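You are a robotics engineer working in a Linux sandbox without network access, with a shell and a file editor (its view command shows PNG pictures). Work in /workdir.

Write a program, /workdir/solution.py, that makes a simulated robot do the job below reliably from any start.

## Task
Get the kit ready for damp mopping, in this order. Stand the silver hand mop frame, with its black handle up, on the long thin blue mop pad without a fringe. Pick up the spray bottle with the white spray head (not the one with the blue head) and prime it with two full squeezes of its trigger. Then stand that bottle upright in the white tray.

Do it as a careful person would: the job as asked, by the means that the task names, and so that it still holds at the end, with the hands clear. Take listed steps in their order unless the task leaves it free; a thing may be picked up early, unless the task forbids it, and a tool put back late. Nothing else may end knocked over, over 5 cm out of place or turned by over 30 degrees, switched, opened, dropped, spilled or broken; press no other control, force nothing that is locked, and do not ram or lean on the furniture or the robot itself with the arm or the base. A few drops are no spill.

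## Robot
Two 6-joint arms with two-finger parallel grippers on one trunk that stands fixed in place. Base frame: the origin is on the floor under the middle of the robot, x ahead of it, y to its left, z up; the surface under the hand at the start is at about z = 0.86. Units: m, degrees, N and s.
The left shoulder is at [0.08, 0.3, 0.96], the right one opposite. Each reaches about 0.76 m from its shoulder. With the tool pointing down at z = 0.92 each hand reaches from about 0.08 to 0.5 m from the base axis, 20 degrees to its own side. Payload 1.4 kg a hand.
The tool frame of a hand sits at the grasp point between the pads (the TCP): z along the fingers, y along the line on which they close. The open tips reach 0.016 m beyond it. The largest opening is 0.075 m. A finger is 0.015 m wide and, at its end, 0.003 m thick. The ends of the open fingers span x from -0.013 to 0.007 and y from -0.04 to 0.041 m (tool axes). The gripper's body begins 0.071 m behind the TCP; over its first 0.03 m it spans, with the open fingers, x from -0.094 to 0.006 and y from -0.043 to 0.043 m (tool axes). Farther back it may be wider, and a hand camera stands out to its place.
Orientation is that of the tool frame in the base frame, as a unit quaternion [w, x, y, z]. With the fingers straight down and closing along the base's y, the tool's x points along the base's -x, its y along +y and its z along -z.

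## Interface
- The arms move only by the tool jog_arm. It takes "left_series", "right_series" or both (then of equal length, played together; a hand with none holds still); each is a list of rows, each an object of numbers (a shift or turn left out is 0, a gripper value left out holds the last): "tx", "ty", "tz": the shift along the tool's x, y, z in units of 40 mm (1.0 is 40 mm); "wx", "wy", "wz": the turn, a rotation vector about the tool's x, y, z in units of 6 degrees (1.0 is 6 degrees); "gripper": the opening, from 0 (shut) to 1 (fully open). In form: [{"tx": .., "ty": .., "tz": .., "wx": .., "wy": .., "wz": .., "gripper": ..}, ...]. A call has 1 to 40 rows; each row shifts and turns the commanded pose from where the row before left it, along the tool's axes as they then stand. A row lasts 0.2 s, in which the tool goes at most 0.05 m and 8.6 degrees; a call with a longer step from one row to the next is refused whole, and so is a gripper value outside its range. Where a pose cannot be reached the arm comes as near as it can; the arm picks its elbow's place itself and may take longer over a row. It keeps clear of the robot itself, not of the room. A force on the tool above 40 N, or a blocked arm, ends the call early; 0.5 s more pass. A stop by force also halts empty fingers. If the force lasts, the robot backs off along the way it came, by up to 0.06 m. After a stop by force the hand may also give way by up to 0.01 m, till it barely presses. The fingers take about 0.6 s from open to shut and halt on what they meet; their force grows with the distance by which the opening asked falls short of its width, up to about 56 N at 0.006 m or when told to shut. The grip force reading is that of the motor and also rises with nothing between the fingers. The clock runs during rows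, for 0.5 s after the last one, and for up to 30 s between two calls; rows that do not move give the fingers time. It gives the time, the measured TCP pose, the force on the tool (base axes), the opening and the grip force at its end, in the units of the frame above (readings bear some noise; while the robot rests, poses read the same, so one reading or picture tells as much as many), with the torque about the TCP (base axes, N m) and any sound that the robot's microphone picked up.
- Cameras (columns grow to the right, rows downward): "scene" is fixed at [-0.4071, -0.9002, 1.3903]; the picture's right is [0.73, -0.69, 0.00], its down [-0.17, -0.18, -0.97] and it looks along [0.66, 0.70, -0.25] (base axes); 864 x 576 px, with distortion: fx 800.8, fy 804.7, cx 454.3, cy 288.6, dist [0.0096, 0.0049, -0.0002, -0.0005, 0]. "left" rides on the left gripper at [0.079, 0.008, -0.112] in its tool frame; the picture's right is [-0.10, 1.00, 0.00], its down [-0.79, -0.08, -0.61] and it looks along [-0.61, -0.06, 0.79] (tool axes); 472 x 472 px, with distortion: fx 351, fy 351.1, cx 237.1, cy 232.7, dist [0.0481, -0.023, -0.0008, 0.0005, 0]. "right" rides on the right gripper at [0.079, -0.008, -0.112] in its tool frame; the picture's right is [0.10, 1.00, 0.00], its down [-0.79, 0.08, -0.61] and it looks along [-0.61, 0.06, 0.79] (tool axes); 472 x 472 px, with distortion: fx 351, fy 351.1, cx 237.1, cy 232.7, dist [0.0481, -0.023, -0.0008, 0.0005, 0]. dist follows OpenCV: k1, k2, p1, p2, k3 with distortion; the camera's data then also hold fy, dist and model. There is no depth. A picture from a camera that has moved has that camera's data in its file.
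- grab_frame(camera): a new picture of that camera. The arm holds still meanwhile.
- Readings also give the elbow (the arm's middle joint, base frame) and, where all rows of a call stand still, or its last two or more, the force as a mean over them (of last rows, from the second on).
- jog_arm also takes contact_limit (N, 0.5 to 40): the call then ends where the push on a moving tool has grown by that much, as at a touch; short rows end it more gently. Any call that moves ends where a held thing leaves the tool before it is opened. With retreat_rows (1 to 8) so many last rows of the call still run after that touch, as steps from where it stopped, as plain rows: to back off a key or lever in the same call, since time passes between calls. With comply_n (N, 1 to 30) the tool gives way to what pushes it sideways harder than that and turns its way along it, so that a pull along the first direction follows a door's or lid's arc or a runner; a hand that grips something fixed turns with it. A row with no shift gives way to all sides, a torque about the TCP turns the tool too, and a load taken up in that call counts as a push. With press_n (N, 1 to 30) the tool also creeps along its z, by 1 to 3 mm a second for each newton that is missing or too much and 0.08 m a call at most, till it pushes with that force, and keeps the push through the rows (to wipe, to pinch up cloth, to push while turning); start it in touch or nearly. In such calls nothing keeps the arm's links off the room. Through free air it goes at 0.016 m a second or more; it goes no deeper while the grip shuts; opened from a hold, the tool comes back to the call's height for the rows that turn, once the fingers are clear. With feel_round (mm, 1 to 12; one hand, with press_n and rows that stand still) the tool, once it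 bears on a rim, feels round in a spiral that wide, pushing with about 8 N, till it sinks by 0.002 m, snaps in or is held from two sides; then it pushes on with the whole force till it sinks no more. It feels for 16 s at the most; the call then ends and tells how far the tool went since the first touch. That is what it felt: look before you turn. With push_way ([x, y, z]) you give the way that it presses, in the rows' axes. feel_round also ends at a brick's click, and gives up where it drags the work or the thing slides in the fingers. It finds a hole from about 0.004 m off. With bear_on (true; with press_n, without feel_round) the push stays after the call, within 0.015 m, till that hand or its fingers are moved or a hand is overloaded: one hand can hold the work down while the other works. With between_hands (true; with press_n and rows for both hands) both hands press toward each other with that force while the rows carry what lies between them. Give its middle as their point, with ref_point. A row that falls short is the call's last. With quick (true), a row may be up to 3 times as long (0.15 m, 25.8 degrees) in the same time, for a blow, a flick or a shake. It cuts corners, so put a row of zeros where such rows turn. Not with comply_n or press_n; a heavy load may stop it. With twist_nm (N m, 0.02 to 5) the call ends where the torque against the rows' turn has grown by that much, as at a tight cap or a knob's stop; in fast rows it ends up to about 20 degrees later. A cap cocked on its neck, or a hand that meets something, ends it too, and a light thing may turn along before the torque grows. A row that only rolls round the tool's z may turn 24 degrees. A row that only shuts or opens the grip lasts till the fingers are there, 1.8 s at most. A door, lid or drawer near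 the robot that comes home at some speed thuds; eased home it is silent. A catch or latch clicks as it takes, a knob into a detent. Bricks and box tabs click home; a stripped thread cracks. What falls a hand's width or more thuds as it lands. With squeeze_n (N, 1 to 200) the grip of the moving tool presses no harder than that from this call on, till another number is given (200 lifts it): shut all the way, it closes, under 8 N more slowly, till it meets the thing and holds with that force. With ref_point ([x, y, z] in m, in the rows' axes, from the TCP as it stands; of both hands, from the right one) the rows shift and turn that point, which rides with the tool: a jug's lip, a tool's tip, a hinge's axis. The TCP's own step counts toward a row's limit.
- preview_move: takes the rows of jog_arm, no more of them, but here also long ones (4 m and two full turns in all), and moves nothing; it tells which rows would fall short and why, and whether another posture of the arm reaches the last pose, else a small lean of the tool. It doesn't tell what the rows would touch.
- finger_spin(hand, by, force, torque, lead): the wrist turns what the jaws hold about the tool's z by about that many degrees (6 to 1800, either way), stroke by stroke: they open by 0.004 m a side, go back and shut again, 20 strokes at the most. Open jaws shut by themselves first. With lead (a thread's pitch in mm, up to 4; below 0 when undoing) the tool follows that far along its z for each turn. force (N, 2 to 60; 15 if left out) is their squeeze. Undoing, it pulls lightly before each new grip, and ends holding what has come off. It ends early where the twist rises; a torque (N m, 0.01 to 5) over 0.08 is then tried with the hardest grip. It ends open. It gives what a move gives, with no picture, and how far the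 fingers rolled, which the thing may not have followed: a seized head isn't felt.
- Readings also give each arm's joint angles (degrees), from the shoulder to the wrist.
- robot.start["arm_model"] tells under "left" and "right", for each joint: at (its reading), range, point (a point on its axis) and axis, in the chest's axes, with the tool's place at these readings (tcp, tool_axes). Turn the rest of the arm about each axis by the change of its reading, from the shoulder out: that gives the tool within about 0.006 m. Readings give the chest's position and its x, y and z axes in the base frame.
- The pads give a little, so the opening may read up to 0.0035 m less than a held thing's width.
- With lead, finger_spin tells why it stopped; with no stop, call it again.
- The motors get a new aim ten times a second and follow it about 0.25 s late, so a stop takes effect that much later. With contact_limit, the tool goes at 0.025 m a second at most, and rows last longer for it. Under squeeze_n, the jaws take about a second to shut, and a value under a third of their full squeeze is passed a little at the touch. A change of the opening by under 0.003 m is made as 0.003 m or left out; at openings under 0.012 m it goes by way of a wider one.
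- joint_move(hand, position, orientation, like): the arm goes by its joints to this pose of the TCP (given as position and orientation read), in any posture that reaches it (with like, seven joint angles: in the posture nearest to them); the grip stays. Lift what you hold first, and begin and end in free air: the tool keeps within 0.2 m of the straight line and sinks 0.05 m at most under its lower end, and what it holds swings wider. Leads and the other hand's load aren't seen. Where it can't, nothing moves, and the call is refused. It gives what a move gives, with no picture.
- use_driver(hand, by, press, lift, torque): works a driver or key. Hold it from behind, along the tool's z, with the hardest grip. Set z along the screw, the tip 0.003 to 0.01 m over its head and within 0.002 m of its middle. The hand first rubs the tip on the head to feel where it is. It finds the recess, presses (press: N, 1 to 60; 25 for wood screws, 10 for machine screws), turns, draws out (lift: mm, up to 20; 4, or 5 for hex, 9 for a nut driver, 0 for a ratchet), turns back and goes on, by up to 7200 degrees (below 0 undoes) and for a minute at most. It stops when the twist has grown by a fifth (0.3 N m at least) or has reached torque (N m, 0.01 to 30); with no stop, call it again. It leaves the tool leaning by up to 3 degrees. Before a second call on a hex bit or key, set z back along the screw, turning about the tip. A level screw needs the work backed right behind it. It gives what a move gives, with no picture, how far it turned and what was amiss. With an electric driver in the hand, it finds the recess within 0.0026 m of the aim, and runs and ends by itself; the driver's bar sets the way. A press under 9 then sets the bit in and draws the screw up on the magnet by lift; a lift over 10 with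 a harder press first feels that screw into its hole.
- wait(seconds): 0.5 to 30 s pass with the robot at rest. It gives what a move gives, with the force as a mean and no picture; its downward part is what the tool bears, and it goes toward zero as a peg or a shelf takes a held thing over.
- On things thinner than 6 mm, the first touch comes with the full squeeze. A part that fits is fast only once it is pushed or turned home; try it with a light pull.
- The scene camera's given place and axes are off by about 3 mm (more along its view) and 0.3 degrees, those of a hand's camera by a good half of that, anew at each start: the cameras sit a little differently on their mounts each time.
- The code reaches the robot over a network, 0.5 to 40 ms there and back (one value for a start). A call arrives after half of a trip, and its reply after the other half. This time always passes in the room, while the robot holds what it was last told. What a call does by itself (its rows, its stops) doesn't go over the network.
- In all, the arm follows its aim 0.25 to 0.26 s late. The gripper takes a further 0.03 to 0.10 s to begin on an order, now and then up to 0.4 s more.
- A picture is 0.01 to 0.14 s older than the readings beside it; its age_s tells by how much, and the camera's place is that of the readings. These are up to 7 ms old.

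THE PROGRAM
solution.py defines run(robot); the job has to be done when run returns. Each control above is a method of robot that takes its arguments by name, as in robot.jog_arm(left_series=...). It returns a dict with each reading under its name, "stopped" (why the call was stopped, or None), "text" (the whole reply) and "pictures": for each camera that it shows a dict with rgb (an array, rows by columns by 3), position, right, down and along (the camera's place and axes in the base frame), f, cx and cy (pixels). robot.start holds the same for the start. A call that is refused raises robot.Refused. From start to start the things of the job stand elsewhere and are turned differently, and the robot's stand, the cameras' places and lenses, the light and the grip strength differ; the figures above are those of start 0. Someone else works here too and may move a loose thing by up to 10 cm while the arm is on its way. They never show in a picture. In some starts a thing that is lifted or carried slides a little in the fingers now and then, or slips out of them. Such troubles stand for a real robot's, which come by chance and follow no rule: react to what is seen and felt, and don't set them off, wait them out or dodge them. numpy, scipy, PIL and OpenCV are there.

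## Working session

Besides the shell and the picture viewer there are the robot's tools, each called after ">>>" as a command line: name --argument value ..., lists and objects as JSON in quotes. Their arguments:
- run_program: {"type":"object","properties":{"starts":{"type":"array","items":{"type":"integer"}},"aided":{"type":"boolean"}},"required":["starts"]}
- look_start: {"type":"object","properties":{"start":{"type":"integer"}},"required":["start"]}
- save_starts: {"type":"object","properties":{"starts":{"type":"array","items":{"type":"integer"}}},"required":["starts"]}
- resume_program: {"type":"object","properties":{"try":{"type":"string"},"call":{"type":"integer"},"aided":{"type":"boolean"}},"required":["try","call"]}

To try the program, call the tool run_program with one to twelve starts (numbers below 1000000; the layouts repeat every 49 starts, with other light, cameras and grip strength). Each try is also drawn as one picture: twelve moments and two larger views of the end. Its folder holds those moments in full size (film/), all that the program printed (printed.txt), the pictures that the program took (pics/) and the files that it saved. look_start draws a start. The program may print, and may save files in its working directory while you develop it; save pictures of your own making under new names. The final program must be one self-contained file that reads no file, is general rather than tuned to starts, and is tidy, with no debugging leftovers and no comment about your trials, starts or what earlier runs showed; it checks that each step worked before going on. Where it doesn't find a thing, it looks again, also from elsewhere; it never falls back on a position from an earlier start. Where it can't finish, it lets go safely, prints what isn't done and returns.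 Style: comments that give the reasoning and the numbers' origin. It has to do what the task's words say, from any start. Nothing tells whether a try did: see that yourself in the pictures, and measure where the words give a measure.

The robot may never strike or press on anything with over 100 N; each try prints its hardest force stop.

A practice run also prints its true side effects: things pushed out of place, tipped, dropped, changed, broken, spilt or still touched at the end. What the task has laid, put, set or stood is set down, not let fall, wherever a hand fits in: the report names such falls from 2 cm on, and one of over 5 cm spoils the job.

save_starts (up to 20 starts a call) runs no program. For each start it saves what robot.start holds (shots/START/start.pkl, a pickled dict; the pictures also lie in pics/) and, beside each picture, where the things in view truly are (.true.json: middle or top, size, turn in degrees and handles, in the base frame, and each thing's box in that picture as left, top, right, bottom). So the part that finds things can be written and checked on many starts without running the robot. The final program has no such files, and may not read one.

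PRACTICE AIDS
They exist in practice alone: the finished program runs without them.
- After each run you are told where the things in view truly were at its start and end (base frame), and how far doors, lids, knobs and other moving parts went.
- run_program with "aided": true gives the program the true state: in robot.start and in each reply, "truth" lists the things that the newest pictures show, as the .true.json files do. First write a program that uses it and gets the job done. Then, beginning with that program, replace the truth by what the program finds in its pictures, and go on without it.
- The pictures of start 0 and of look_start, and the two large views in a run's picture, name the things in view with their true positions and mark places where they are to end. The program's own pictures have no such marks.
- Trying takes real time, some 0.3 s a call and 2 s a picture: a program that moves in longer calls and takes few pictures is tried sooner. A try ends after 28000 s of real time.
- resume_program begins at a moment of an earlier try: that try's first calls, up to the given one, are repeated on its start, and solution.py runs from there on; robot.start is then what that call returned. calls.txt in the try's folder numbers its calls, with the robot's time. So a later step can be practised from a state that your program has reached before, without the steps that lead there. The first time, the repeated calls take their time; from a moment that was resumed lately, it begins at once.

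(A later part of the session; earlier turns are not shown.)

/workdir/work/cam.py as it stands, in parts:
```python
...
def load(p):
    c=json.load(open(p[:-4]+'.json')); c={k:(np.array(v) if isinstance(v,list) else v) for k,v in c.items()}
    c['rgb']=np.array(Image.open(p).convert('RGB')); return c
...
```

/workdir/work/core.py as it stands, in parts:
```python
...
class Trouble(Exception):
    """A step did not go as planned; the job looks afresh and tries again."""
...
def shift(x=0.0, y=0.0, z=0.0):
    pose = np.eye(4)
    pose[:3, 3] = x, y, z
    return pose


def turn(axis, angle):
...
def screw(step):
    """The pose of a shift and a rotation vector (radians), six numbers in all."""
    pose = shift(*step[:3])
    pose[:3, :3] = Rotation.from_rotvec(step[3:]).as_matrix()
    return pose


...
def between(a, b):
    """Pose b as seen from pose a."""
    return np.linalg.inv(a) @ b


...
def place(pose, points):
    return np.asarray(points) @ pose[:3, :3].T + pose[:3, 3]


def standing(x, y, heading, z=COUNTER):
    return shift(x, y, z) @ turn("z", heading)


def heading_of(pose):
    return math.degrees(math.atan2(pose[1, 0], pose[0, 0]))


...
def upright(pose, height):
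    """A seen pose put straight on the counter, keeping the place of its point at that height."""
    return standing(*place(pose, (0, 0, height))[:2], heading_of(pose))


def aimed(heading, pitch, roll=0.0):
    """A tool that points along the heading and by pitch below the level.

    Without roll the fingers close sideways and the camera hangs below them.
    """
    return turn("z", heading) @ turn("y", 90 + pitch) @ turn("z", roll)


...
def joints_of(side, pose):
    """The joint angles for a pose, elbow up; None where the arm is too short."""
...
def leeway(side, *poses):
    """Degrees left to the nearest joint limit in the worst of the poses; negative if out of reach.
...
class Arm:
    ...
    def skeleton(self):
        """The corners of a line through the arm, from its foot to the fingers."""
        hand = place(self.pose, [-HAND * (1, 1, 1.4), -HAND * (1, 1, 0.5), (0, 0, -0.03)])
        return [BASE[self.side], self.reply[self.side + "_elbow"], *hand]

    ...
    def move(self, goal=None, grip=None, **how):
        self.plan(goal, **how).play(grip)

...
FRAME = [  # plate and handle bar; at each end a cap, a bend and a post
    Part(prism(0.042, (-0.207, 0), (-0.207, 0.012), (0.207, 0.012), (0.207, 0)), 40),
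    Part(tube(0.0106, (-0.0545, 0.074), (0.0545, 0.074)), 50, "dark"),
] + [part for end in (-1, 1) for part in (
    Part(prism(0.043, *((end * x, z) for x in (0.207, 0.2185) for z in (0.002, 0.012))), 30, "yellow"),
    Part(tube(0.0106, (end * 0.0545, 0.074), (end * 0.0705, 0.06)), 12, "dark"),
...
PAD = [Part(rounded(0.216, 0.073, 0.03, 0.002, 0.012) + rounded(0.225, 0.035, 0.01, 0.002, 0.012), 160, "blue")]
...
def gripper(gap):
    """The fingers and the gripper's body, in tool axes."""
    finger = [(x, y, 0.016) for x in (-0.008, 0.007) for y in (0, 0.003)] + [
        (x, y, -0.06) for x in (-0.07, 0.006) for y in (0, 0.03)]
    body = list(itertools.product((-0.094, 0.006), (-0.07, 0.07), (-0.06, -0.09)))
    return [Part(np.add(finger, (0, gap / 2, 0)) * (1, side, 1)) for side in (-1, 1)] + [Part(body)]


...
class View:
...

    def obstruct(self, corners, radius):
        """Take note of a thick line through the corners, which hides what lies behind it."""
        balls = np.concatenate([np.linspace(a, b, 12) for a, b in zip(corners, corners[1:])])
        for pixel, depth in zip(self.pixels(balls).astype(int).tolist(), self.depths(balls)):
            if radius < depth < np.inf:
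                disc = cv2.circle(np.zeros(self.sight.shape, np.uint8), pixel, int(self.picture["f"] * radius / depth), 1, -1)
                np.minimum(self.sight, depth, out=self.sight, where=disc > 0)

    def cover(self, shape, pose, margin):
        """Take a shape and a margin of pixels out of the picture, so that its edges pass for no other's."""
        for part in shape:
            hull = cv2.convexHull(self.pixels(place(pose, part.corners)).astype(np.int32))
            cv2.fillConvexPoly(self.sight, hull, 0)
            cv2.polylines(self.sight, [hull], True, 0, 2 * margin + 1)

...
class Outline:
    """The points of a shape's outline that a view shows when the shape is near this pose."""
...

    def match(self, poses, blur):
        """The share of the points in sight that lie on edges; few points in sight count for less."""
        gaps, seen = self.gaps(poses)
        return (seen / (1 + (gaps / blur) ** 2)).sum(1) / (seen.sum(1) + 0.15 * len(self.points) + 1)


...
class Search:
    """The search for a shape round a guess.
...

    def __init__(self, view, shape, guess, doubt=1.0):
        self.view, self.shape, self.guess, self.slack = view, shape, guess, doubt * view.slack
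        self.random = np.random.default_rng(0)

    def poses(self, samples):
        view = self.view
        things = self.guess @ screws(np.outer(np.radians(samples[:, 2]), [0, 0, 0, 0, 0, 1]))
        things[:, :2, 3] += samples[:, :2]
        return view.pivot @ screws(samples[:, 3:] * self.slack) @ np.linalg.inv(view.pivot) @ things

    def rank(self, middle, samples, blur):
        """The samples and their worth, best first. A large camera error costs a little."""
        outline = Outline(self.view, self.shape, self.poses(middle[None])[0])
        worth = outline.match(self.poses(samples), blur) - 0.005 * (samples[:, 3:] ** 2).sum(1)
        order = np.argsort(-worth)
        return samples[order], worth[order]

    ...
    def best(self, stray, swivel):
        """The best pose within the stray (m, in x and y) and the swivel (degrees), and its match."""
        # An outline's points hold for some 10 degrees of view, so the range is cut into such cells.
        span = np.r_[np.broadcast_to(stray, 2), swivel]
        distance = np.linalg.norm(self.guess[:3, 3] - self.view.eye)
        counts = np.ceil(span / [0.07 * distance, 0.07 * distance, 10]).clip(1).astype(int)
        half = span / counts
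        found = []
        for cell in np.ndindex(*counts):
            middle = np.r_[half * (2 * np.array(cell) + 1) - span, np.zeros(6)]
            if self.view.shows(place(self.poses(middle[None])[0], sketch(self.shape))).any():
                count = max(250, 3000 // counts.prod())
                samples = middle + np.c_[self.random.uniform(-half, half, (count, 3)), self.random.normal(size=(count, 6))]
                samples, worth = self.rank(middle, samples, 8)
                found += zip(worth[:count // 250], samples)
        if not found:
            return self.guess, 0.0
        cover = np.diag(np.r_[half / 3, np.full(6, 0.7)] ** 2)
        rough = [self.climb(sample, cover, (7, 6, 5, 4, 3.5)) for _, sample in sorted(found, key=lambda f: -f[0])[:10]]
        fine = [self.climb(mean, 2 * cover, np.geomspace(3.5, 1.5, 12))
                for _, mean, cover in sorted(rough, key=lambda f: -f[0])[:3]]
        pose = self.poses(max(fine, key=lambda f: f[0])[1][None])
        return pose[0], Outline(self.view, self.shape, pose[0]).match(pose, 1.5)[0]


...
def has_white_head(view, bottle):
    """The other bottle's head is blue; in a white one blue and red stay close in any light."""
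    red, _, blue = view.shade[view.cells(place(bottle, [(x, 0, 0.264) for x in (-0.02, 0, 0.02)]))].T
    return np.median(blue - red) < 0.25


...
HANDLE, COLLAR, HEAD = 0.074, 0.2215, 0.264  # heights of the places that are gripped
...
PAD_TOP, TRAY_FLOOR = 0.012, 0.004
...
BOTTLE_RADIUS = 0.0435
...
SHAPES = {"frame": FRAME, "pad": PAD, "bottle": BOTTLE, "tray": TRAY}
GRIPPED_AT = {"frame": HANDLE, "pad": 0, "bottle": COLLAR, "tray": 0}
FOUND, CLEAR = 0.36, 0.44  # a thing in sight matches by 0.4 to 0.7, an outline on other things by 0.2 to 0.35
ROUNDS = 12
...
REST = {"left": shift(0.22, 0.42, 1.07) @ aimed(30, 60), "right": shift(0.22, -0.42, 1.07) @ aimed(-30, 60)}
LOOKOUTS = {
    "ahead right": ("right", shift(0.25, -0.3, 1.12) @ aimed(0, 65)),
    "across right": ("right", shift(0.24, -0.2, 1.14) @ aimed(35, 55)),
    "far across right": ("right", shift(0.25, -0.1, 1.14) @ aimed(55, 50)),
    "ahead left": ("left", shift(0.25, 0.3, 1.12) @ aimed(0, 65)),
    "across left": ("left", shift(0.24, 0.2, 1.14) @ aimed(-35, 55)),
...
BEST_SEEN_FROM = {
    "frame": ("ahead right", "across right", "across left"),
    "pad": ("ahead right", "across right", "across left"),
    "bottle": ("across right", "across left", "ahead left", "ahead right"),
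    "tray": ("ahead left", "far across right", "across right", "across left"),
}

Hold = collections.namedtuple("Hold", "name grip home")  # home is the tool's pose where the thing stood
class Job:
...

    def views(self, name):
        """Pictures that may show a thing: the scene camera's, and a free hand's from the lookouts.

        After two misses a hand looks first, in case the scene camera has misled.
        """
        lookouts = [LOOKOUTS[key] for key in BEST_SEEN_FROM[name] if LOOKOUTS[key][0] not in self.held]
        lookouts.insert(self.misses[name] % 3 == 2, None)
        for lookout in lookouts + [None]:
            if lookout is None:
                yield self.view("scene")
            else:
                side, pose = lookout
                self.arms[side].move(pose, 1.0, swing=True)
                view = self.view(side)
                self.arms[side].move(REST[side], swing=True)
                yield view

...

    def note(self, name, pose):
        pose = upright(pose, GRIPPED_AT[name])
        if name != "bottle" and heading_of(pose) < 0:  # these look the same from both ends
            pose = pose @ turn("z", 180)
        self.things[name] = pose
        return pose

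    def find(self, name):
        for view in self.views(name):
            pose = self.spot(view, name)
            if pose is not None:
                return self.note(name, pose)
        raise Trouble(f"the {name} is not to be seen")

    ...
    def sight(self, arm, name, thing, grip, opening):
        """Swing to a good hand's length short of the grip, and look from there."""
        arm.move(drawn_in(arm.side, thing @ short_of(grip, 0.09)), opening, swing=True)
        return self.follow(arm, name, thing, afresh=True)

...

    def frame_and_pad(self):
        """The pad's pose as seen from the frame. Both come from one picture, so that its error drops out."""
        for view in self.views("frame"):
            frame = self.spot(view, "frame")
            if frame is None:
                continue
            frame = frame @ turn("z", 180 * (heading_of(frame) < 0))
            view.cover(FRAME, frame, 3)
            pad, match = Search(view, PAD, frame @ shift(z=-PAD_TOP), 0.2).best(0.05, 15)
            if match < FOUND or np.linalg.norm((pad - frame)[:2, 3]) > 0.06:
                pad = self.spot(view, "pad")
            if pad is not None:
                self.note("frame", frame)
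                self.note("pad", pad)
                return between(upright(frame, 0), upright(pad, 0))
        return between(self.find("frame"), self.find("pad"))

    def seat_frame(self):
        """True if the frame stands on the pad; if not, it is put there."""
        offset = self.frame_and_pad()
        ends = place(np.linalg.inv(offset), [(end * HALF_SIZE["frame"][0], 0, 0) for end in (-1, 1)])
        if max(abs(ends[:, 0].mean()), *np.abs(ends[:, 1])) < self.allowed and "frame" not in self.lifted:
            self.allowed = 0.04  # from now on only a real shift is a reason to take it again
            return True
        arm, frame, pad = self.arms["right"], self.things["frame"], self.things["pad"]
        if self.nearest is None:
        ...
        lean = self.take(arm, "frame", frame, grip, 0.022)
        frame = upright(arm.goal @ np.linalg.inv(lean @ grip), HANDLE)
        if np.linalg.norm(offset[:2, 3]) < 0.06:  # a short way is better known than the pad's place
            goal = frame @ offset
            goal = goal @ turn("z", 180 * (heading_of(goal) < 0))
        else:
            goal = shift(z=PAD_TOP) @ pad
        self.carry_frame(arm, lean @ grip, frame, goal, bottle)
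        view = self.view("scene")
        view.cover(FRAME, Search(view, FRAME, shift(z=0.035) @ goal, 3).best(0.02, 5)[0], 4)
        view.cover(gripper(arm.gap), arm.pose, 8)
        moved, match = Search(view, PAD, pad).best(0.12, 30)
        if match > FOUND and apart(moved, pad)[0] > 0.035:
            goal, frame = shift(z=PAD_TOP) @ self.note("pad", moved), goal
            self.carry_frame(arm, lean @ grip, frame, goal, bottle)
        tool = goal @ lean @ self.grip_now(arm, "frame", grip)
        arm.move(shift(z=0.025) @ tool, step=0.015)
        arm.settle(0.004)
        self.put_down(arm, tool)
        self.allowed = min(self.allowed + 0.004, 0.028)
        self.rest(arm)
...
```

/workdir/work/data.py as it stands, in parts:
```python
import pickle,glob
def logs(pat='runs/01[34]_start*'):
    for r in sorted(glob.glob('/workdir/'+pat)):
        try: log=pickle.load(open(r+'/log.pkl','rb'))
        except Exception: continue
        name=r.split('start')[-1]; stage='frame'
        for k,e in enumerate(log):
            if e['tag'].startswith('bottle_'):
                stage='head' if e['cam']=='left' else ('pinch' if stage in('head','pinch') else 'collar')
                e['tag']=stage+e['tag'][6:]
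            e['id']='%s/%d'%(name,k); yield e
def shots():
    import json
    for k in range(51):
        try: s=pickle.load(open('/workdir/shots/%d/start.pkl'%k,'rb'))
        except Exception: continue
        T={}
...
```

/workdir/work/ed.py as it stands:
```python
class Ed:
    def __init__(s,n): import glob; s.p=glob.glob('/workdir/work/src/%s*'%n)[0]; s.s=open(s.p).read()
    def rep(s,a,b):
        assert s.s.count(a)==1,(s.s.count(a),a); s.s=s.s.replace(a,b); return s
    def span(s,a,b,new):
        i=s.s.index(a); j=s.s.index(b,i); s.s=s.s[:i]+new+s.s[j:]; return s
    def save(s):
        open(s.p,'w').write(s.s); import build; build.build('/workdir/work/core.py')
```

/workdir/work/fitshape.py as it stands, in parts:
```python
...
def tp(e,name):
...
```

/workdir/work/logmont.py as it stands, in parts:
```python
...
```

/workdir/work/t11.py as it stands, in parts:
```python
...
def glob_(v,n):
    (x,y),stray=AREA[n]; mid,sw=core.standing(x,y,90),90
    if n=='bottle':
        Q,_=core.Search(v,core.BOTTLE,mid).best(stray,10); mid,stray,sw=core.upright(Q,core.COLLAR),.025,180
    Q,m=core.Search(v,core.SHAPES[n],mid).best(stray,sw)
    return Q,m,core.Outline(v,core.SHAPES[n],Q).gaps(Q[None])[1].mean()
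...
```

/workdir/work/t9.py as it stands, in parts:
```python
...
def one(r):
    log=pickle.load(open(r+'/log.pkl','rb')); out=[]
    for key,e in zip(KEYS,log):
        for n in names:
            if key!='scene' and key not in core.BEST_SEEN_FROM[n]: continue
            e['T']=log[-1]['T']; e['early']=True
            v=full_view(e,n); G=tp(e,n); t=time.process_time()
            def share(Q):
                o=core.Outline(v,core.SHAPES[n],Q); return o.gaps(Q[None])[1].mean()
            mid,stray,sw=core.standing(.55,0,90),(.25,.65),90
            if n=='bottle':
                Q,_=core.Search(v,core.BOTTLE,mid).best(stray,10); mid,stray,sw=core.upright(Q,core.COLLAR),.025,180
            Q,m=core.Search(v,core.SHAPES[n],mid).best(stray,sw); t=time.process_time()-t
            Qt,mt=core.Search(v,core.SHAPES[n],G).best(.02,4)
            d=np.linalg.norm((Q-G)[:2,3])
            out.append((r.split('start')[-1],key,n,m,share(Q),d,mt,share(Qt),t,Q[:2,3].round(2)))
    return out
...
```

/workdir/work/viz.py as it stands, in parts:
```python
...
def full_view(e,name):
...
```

```bash
cd /workdir/work; cat > t12.py <<'E'
import sys; sys.path.insert(0,'/workdir/work')
import core,numpy as np,pickle,time,glob
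from viz import *
from fitshape import tp
from scipy.spatial.transform import Rotation
from multiprocessing import Pool
cv2.setNumThreads(1)
KEYS=['scene','ahead left','across left','ahead right','across right','far across right']
def one(r):
    log=pickle.load(open(r+'/log.pkl','rb')); out=[]
    for key,e in zip(KEYS,log):
        for n in core.SHAPES:
            if key not in core.BEST_SEEN_FROM[n][:2]: continue
            e['T']=log[-1]['T']; e['early']=True
            v=full_view(e,n); G=tp(e,n)
            Q,m=core.Search(v,core.SHAPES[n],G,1.3).best(.05,10)
            up=Q[:3,2]; R=core.screw(np.r_[0,0,0,np.cross(up,[0,0,1])])
            Q2=v.pivot@R@np.linalg.inv(v.pivot)@Q
            p=Q[:3,3]-v.eye; p3=v.eye+p*(core.COUNTER-v.eye[2])/p[2]
            # turn about the pivot until at counter height
            d=Q[:3,3]-v.pivot[:3,3]; h=core.COUNTER-v.pivot[2,3]; p4=v.pivot[:2,3]+d[:2]/np.linalg.norm(d[:2])*np.sqrt(d@d-h*h)
            out.append((key,n,m,np.linalg.norm((Q-G)[:2,3]),np.linalg.norm((Q2-G)[:2,3]),np.linalg.norm(p4-G[:2,3])))
    return out
if __name__=='__main__':
    R=sum(Pool(2).map(one,sorted(glob.glob('/workdir/runs/024_start*'))),[])
    for n in core.SHAPES:
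      for key in KEYS:
        L=np.array([r[2:] for r in R if r[0]==key and r[1]==n and r[2]>.44])
        if len(L): print(n,key); [print('    ',(1000*L[:,k]).round()) for k in(1,2,3)]
E
time OMP_NUM_THREADS=1 python3 t12.py
```

```text
frame ahead right
     [ 6. 12.  7.  7. 20.  7. 17. 16. 24.  6. 27. 10.]
     [ 8.  9. 12. 14. 20.  8. 10.  8.  7.  9.  5.  9.]
     [ 3.  9.  7. 13. 14.  8.  7.  4. 14.  6.  5. 12.]
frame across right
     [ 7. 18.  3.  8. 44. 23. 39. 15. 33. 29.]
     [ 8. 19.  5. 11. 10. 16. 10.  9.  9. 16.]
     [ 7. 41.  8.  8. 38. 20. 39. 28. 29. 40.]
pad ahead right
     [18. 17. 19. 18. 15. 13. 44. 22. 96.  8. 28. 11.]
     [ 17.   6.  12.  24.  14.   2.  44.  17. 111.  15.  15.   0.]
     [19.  9.  7. 14.  3. 11. 36. 10. 96.  8.  6. 12.]
pad across right
     [20. 37.  8. 20. 36.  2. 50. 40. 61. 35. 50. 22.]
     [24. 56. 19. 38. 34. 11. 44. 31. 44. 45. 34. 22.]
     [20. 55.  8. 24. 31.  6. 45. 35. 62. 47. 45. 19.]
bottle across left
     [47.  9.  9. 13. 28.  8. 11.  7. 15. 18.  9.  9.]
     [37. 15.  6. 15. 11. 13. 11. 10.  7. 16.  4.  6.]
     [33. 10. 12. 18. 12.  8. 14.  5.  8. 13. 12. 12.]
bottle across right
     [ 3. 19. 12. 14. 24.  7. 28.  9. 35.  5. 21.  8.]
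     [12.  9.  4. 15. 11.  7. 22. 11. 13. 12.  9.  6.]
     [13. 10.  7.  9.  6.  7. 19. 14. 26. 10. 13.  6.]
tray ahead left
     [43.  8. 16. 20. 17.  8. 12. 10.  8. 20. 13.  6.]
     [32. 12.  5.  8.  2.  9. 11. 14.  4. 22.  3.  2.]
     [37. 11.  7. 16.  0.  9. 13.  4.  4. 17. 12.  6.]
tray far across right
     [ 9. 12. 11. 12. 22.  6. 38. 17. 41. 14. 27. 12.]
     [ 3.  2.  4. 18. 14.  5. 30.  2. 20. 12.  3.  8.]
     [ 1. 10. 10. 13.  5.  7. 22.  6. 28.  9.  4.  8.]
real	0m31.672s
user	1m0.435s
sys	0m0.585s
```

```bash
cd /workdir/work; python3 - <<'E'
from ed import Ed
Ed('30').rep('''    def obstruct(self''','''    def levelled(self, pose):
        """A standing thing's pose without the tilt that the camera's error lends to it."""
        return self.pivot @ screw(np.r_[0, 0, 0, np.cross(pose[:3, 2], (0, 0, 1))]) @ between(self.pivot, pose)

    def obstruct(self''').rep('''                disc = cv2.circle(np.zeros(self.sight.shape, np.uint8), pixel, int(self.picture["f"] * radius / depth), 1, -1)
''','''                disc = np.zeros(self.sight.shape, np.uint8)
                cv2.circle(disc, pixel, int(self.picture["f"] * radius / depth), 1, -1)
''').rep('''    def match(self, poses, blur):
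        """The share of the points in sight that lie on edges; few points in sight count for less."""
        gaps, seen = self.gaps(poses)
        return (seen / (1 + (gaps / blur) ** 2)).sum(1) / (seen.sum(1) + 0.15 * len(self.points) + 1)
''','''    def match(self, poses, blur, needed=0.0):
        """The share of the points in sight that lie on edges.

        Few points in sight count for less, and those short of the needed share count as off the edges.
        """
        gaps, seen = self.gaps(poses)
        tested = np.maximum(seen.sum(1), needed * len(self.points))
        return (seen / (1 + (gaps / blur) ** 2)).sum(1) / (tested + 0.15 * len(self.points) + 1)
''').rep('''    def __init__(self, view, shape, guess, doubt=1.0):
        self.view, self.shape, self.guess, self.slack = view, shape, guess, doubt * view.slack
''','''    def __init__(self, view, shape, guess, doubt=1.0, needed=0.0):
        self.view, self.shape, self.guess, self.needed = view, shape, guess, needed
        self.slack = doubt * view.slack
''').rep("outline.match(self.poses(samples), blur) -","outline.match(self.poses(samples), blur, self.needed) -"
).rep(".match(pose, 1.5)[0]",".match(pose, 1.5, self.needed)[0]").save()

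Ed('50').span('FOUND, CLEAR =','ROUNDS','''FOUND, CLEAR = 0.36, 0.44  # a thing in sight matches by 0.4 to 0.7, an outline on other things by 0.2 to 0.4
MOSTLY = 0.65  # the share of an outline that has to be in sight, since a scrap of it fits many things
''').rep('''    "tray": ("ahead left", "far across right", "across right", "across left"),
}
''','''    "tray": ("ahead left", "far across right", "across right"),
}
# Where on the counter each thing can be served: the middle and half the size of its hand's reach.
RIGHT_REACH, LEFT_REACH = (standing(0.55, -0.3, 90), (0.25, 0.35)), (standing(0.5, 0.3, 90), (0.22, 0.32))
REACH = {"frame": RIGHT_REACH, "pad": RIGHT_REACH, "bottle": (standing(0.55, 0, 90), (0.22, 0.55)), "tray": LEFT_REACH}
''').span('    def views(self, name):','    def note(self','''    def survey(self, camera, name):
        """A picture in which to look for a thing, with what the arms and the bottle hide marked."""
        view = self.view(camera)
        bottle = self.things.get("bottle")
        for side, arm in self.arms.items():
            if side != camera:
                view.obstruct(arm.skeleton(), 0.05)
            if side in self.held and self.held[side].name == "bottle":
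                bottle = arm.pose @ np.linalg.inv(self.held[side].grip)
        if bottle is not None and name != "bottle":
            view.obstruct(place(bottle, [(0, 0, 0.03), (0, 0, 0.16)]), BOTTLE_RADIUS + 0.008)
        return view

    def views(self, name):
        """Pictures that may show a thing: the scene camera's, and a free hand's from the lookouts.

        After two misses a hand looks first, in case the scene camera has misled.
        """
        lookouts = [LOOKOUTS[key] for key in BEST_SEEN_FROM[name] if LOOKOUTS[key][0] not in self.held]
        lookouts.insert(self.misses[name] % 3 == 2, None)
        for lookout in lookouts + [None]:
            if lookout is None:
                yield self.survey("scene", name)
            else:
                side, pose = lookout
                self.arms[side].move(pose, 1.0, swing=True)
                view = self.survey(side, name)
                self.arms[side].move(REST[side], swing=True)
                yield view

    def spot(self, view, name):
        """The thing's pose in a view, looked for near where it was and then anywhere within reach.

        A faint sighting counts only where the one before bears it out. Else it is noted, and the answer is None.
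        """
        shape, known = SHAPES[name], self.things.get(name)
        areas = [] if known is None else [(known, 0.12, 40, 0.0)]
        faint, least = None, FOUND
        for middle, stray, swivel, needed in areas + [(*REACH[name], 90, MOSTLY)]:
            if name == "bottle":  # it is round: first its place, then its heading
                pose, _ = Search(view, shape, middle, needed=needed).best(stray, 10)
                middle, stray, swivel = upright(pose, COLLAR), 0.025, 180
            pose, match = Search(view, shape, middle, needed=needed).best(stray, swivel)
            if name == "bottle" and not has_white_head(view, pose):
                continue
            if known is not None and match > FOUND and np.linalg.norm((view.levelled(pose) - known)[:2, 3]) < 0.05:
                return pose
            match = Outline(view, shape, pose).match(pose[None], 1.5, MOSTLY)[0]
            if match > CLEAR:
                return pose
            if match > least:
                faint, least = pose, match
        if faint is not None:
            self.note(name, view.levelled(faint))
        return None

''').rep('''                return self.note(name, pose)
''','''                return self.note(name, view.levelled(pose))
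''').rep('''                self.note("frame", frame)
                self.note("pad", pad)
''','''                self.note("frame", view.levelled(frame))
                self.note("pad", view.levelled(pad))
''').rep('''        view = self.view("scene")
        view.cover(FRAME, Search(view, FRAME, shift(z=0.035) @ goal, 3).best(0.02, 5)[0], 4)
        view.cover(gripper(arm.gap), arm.pose, 8)
        moved, match = Search(view, PAD, pad).best(0.12, 30)
''','''        view = self.view("scene")
        view.cover(FRAME, Search(view, FRAME, shift(z=0.035) @ goal, 3).best(0.02, 5)[0], 4)
        view.cover(gripper(arm.gap), arm.pose, 8)
        moved, match = Search(view, PAD, pad).best(0.12, 30)
''').save()
E
sed -i 's/AREA\[n\]; mid,sw=core.standing(x,y,90),90/0,0,0/' t11.py
python3 - <<'E'
s=open('/workdir/work/t9.py').read()
s=s.replace("mid,stray,sw=core.standing(.55,0,90),(.25,.65),90","mid,stray,sw=*core.REACH[n],90").replace("core.BOTTLE,mid)","core.BOTTLE,mid,needed=core.MOSTLY)").replace("core.SHAPES[n],mid)","core.SHAPES[n],mid,needed=core.MOSTLY)").replace("(Q-G)","(v.levelled(Q)-G)").replace("if key!='scene' and","if key=='scene' or")
open('/workdir/work/t9.py','w').write(s)
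E
OMP_NUM_THREADS=1 python3 t9.py tray,bottle,frame,pad
```

```text
tray ahead left t 3.4 
   ok 0.62/85 0.54/74 0.56/78 0.49/77 0.44/74 0.54/85 0.61/79 0.59/71 0.60/86 0.46/57 0.50/82 
   BAD 48 0.28/72 true 0.48/54
tray across right t 2.0 
   ok 0.58/73 0.51/64 0.55/79 0.56/82 0.51/76 0.55/77 0.52/66 0.42/50 0.38/50 0.51/61 
   BAD 46 0.30/56 true 0.54/52 | 48 0.46/64 true 0.44/22
tray far across right t 2.0 
   ok 0.60/94 0.52/92 0.60/98 0.58/100 0.54/92 0.58/92 0.61/86 0.56/84 0.58/87 0.54/78 0.50/62 0.58/89 
   BAD 
bottle ahead left t 1.6 
   ok 0.34/32 0.25/28 
   BAD 18 0.32/53 true 0.43/31 | 3 0.18/72 true 0.45/19 | 32 0.15/76 true 0.49/25 | 33 0.14/92 true 0.34/15 | 38 0.13/95 true 0.52/24 | 44 0.19/91 true 0.45/20 | 45 0.31/86 true 0.44/19 | 47 0.28/66 true 0.41/23 | 48 0.22/92 true 0.42/17 | 9 0.14/94 true 0.49/24
bottle across left t 1.7 
   ok 0.53/100 0.58/90 0.57/98 0.53/100 0.49/100 0.60/100 0.58/94 0.54/99 0.46/62 0.56/87 
   BAD 45 0.56/100 true 0.50/32 | 47 0.32/100 true 0.50/37
bottle ahead right t 1.6 
   ok 0.31/36 0.37/38 
   BAD 18 0.22/62 true 0.45/22 | 25 0.23/67 true 0.48/21 | 33 0.26/72 true 0.45/24 | 38 0.30/83 true 0.53/25 | 44 0.19/70 true 0.43/19 | 45 0.22/70 true 0.42/14 | 46 0.19/69 true 0.46/20 | 47 0.23/80 true 0.41/13 | 48 0.19/67 true 0.34/11 | 9 0.28/73 true 0.49/20
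bottle across right t 1.7 
   ok 0.62/100 0.57/100 0.59/100 0.59/100 0.63/100 0.61/100 0.59/87 0.55/87 0.58/85 0.59/100 0.56/74 0.60/100 
   BAD 
frame across left t 2.4 
   ok 0.60/100 0.63/80 0.58/100 0.60/90 0.56/100 0.64/88 0.55/60 0.58/80 0.48/56 0.58/68 0.52/100 
   BAD 18 0.61/84 true 0.63/84
frame ahead right t 4.1 
   ok 0.52/93 0.55/100 0.53/65 0.59/100 0.50/83 0.56/96 0.55/100 0.59/97 0.57/98 0.55/95 0.53/77 0.55/91 
   BAD 
frame across right t 2.8 
   ok 0.47/53 0.50/57 0.45/56 0.58/62 0.61/66 0.59/82 0.55/66 
   BAD 18 0.21/83 true 0.54/37 | 3 0.23/96 true 0.00/0 | 32 0.23/61 true 0.50/29 | 33 0.27/65 true 0.00/4 | 38 0.24/74 true 0.46/21
pad across left t 1.5 
   ok 0.68/92 0.54/82 0.39/50 0.45/59 0.61/78 0.61/68 0.66/78 0.67/74 0.66/69 0.61/70 
   BAD 33 0.41/66 true 0.47/47 | 46 0.60/68 true 0.60/62
pad ahead right t 2.6 
   ok 0.66/69 0.51/84 0.67/89 0.51/88 0.67/81 0.57/84 0.63/64 0.50/79 0.50/68 0.59/80 
   BAD 45 0.58/71 true 0.52/66 | 46 0.64/64 true 0.58/68
pad across right t 2.0 
   ok 0.51/51 0.46/59 0.36/39 0.33/41 0.41/42 0.47/48 0.47/49 0.56/65 0.57/71 0.50/71 0.55/58 
   BAD 46 0.49/62 true 0.51/51
```

```bash
cd /workdir/work; python3 - <<'E'
from ed import Ed
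Ed('50').rep('''shift(0.25, -0.3, 1.12) @ aimed(0, 65))''','''shift(0.23, -0.3, 1.15) @ aimed(0, 57))'''
).rep('''shift(0.25, 0.3, 1.12) @ aimed(0, 65))''','''shift(0.22, 0.35, 1.19) @ aimed(0, 60))'''
).rep('''("across right", "across left", "ahead left", "ahead right")''','''("across right", "across left", "far across right", "ahead left")'''
).rep('''("ahead left", "far across right", "across right")''','''("ahead left", "far across right")'''
).span('    def frame_and_pad(self):','    def seat_frame','''    def frame_and_pad(self):
        """The pad's pose as seen from the frame; if they are together, from one picture, whose error drops out."""
        for view in self.views("frame"):
            frame = self.spot(view, "frame")
            if frame is not None:
                break
        else:
            raise Trouble("the frame is not to be seen")
        self.note("frame", view.levelled(frame))
        frame = frame @ turn("z", 180 * (heading_of(frame) < 0))
        view.cover(FRAME, frame, 3)
        pad, match = Search(view, PAD, frame @ shift(z=-PAD_TOP), 0.2).best(0.05, 15)
        if match > FOUND and np.linalg.norm((pad - frame)[:2, 3]) < 0.06:
            self.note("pad", view.levelled(pad))
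            return between(upright(frame, 0), upright(pad, 0))
        return between(self.things["frame"], self.find("pad"))

''').rep('''BOTTLE_RADIUS + 0.008)
''','''BOTTLE_RADIUS + 0.008)
        if name == "pad":
            view.cover(FRAME, shift(z=PAD_TOP / 2) @ self.things["frame"], 5)
''').rep("with what the arms and the bottle hide marked","with the parts marked that the arms and other things hide").save()
from core import *
for k,(s,p) in LOOKOUTS.items(): print(k,leeway(s,p),joints_of(s,p).round())
E
```

```text
ahead right -0.8510738657545716 [  0. -27.  85.  89.   0.   0.]
across right 6.65713421488455 [ 27. -24.  88.  81.   5.  -7.]
far across right 17.690197539482284 [ 43. -16.  86.  70.   7.  -9.]
ahead left -15.656176304932472 [ 23. -16.  64. 104. -11.  21.]
across left 6.65713421488455 [-27. -24.  88.  81.  -5.   7.]
```

```bash
cd /workdir/work; python3 - <<'E'
from core import *
for x in (.18,.2,.22,.25):
  for z in (1.1,1.12,1.14,1.16):
    for p in (48,52,56,60):
        P=shift(x,-.3,z)@aimed(0,p); l=leeway('right',P)
        if l>3:
            eye=place(P,(.079,0,-.112)); c=p-37.6
            f=lambda h,a: eye[0]+(eye[2]-h)/np.tan(np.radians(a))
            print(x,z,p,'lee %.0f'%l,'counter %.2f-%.2f'%(f(.86,c+33),f(.86,c+9)),'rim %.2f-%.2f'%(f(.93,c+33),f(.93,c+9)))
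E
```

```text
0.18 1.1 48 lee 8 counter 0.33-0.81 rim 0.26-0.62
0.18 1.1 52 lee 5 counter 0.31-0.69 rim 0.24-0.53
0.18 1.12 48 lee 5 counter 0.35-0.87 rim 0.28-0.67
0.2 1.1 48 lee 12 counter 0.35-0.83 rim 0.28-0.64
0.2 1.1 52 lee 9 counter 0.33-0.71 rim 0.26-0.55
0.2 1.1 56 lee 6 counter 0.30-0.63 rim 0.25-0.49
0.2 1.12 48 lee 8 counter 0.37-0.89 rim 0.30-0.69
0.2 1.12 52 lee 5 counter 0.34-0.76 rim 0.28-0.60
0.2 1.14 48 lee 5 counter 0.39-0.95 rim 0.32-0.75
0.22 1.1 48 lee 15 counter 0.37-0.85 rim 0.30-0.66
0.22 1.1 52 lee 12 counter 0.35-0.73 rim 0.28-0.57
0.22 1.1 56 lee 9 counter 0.32-0.65 rim 0.27-0.51
0.22 1.1 60 lee 5 counter 0.30-0.58 rim 0.25-0.47
0.22 1.12 48 lee 11 counter 0.39-0.91 rim 0.32-0.71
0.22 1.12 52 lee 8 counter 0.36-0.78 rim 0.30-0.62
0.22 1.12 56 lee 5 counter 0.34-0.69 rim 0.28-0.55
0.22 1.14 48 lee 8 counter 0.41-0.97 rim 0.34-0.77
0.22 1.14 52 lee 4 counter 0.38-0.83 rim 0.32-0.67
0.22 1.16 48 lee 4 counter 0.44-1.02 rim 0.36-0.83
0.25 1.1 48 lee 19 counter 0.40-0.88 rim 0.33-0.69
0.25 1.1 52 lee 16 counter 0.38-0.76 rim 0.31-0.60
0.25 1.1 56 lee 12 counter 0.35-0.68 rim 0.30-0.54
0.25 1.1 60 lee 9 counter 0.33-0.61 rim 0.28-0.50
0.25 1.12 48 lee 16 counter 0.42-0.94 rim 0.35-0.74
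0.25 1.12 52 lee 12 counter 0.39-0.81 rim 0.33-0.65
0.25 1.12 56 lee 8 counter 0.37-0.72 rim 0.31-0.58
0.25 1.12 60 lee 5 counter 0.34-0.65 rim 0.30-0.53
0.25 1.14 48 lee 12 counter 0.44-1.00 rim 0.37-0.80
0.25 1.14 52 lee 8 counter 0.41-0.86 rim 0.35-0.70
0.25 1.14 56 lee 4 counter 0.38-0.76 rim 0.33-0.62
0.25 1.16 48 lee 8 counter 0.47-1.05 rim 0.39-0.86
0.25 1.16 52 lee 4 counter 0.43-0.90 rim 0.37-0.74
```

```bash
cd /workdir/work; python3 - <<'E'
from ed import Ed
Ed('50').rep('''shift(0.23, -0.3, 1.15) @ aimed(0, 57))''','''shift(0.22, -0.3, 1.12) @ aimed(0, 52))'''
).rep('''shift(0.22, 0.35, 1.19) @ aimed(0, 60))''','''shift(0.22, 0.32, 1.12) @ aimed(8, 50))''').save()
from core import *
for k,(s,p) in LOOKOUTS.items(): print(k,leeway(s,p),joints_of(s,p).round())
E
```

```text
ahead right 8.156713207409794 [  0. -38. 100.  80.   0.   0.]
across right 6.65713421488455 [ 27. -24.  88.  81.   5.  -7.]
far across right 17.690197539482284 [ 43. -16.  86.  70.   7.  -9.]
ahead left 9.98914257551175 [  6. -39. 101.  78.   1.  -1.]
across left 6.65713421488455 [-27. -24.  88.  81.  -5.   7.]
```

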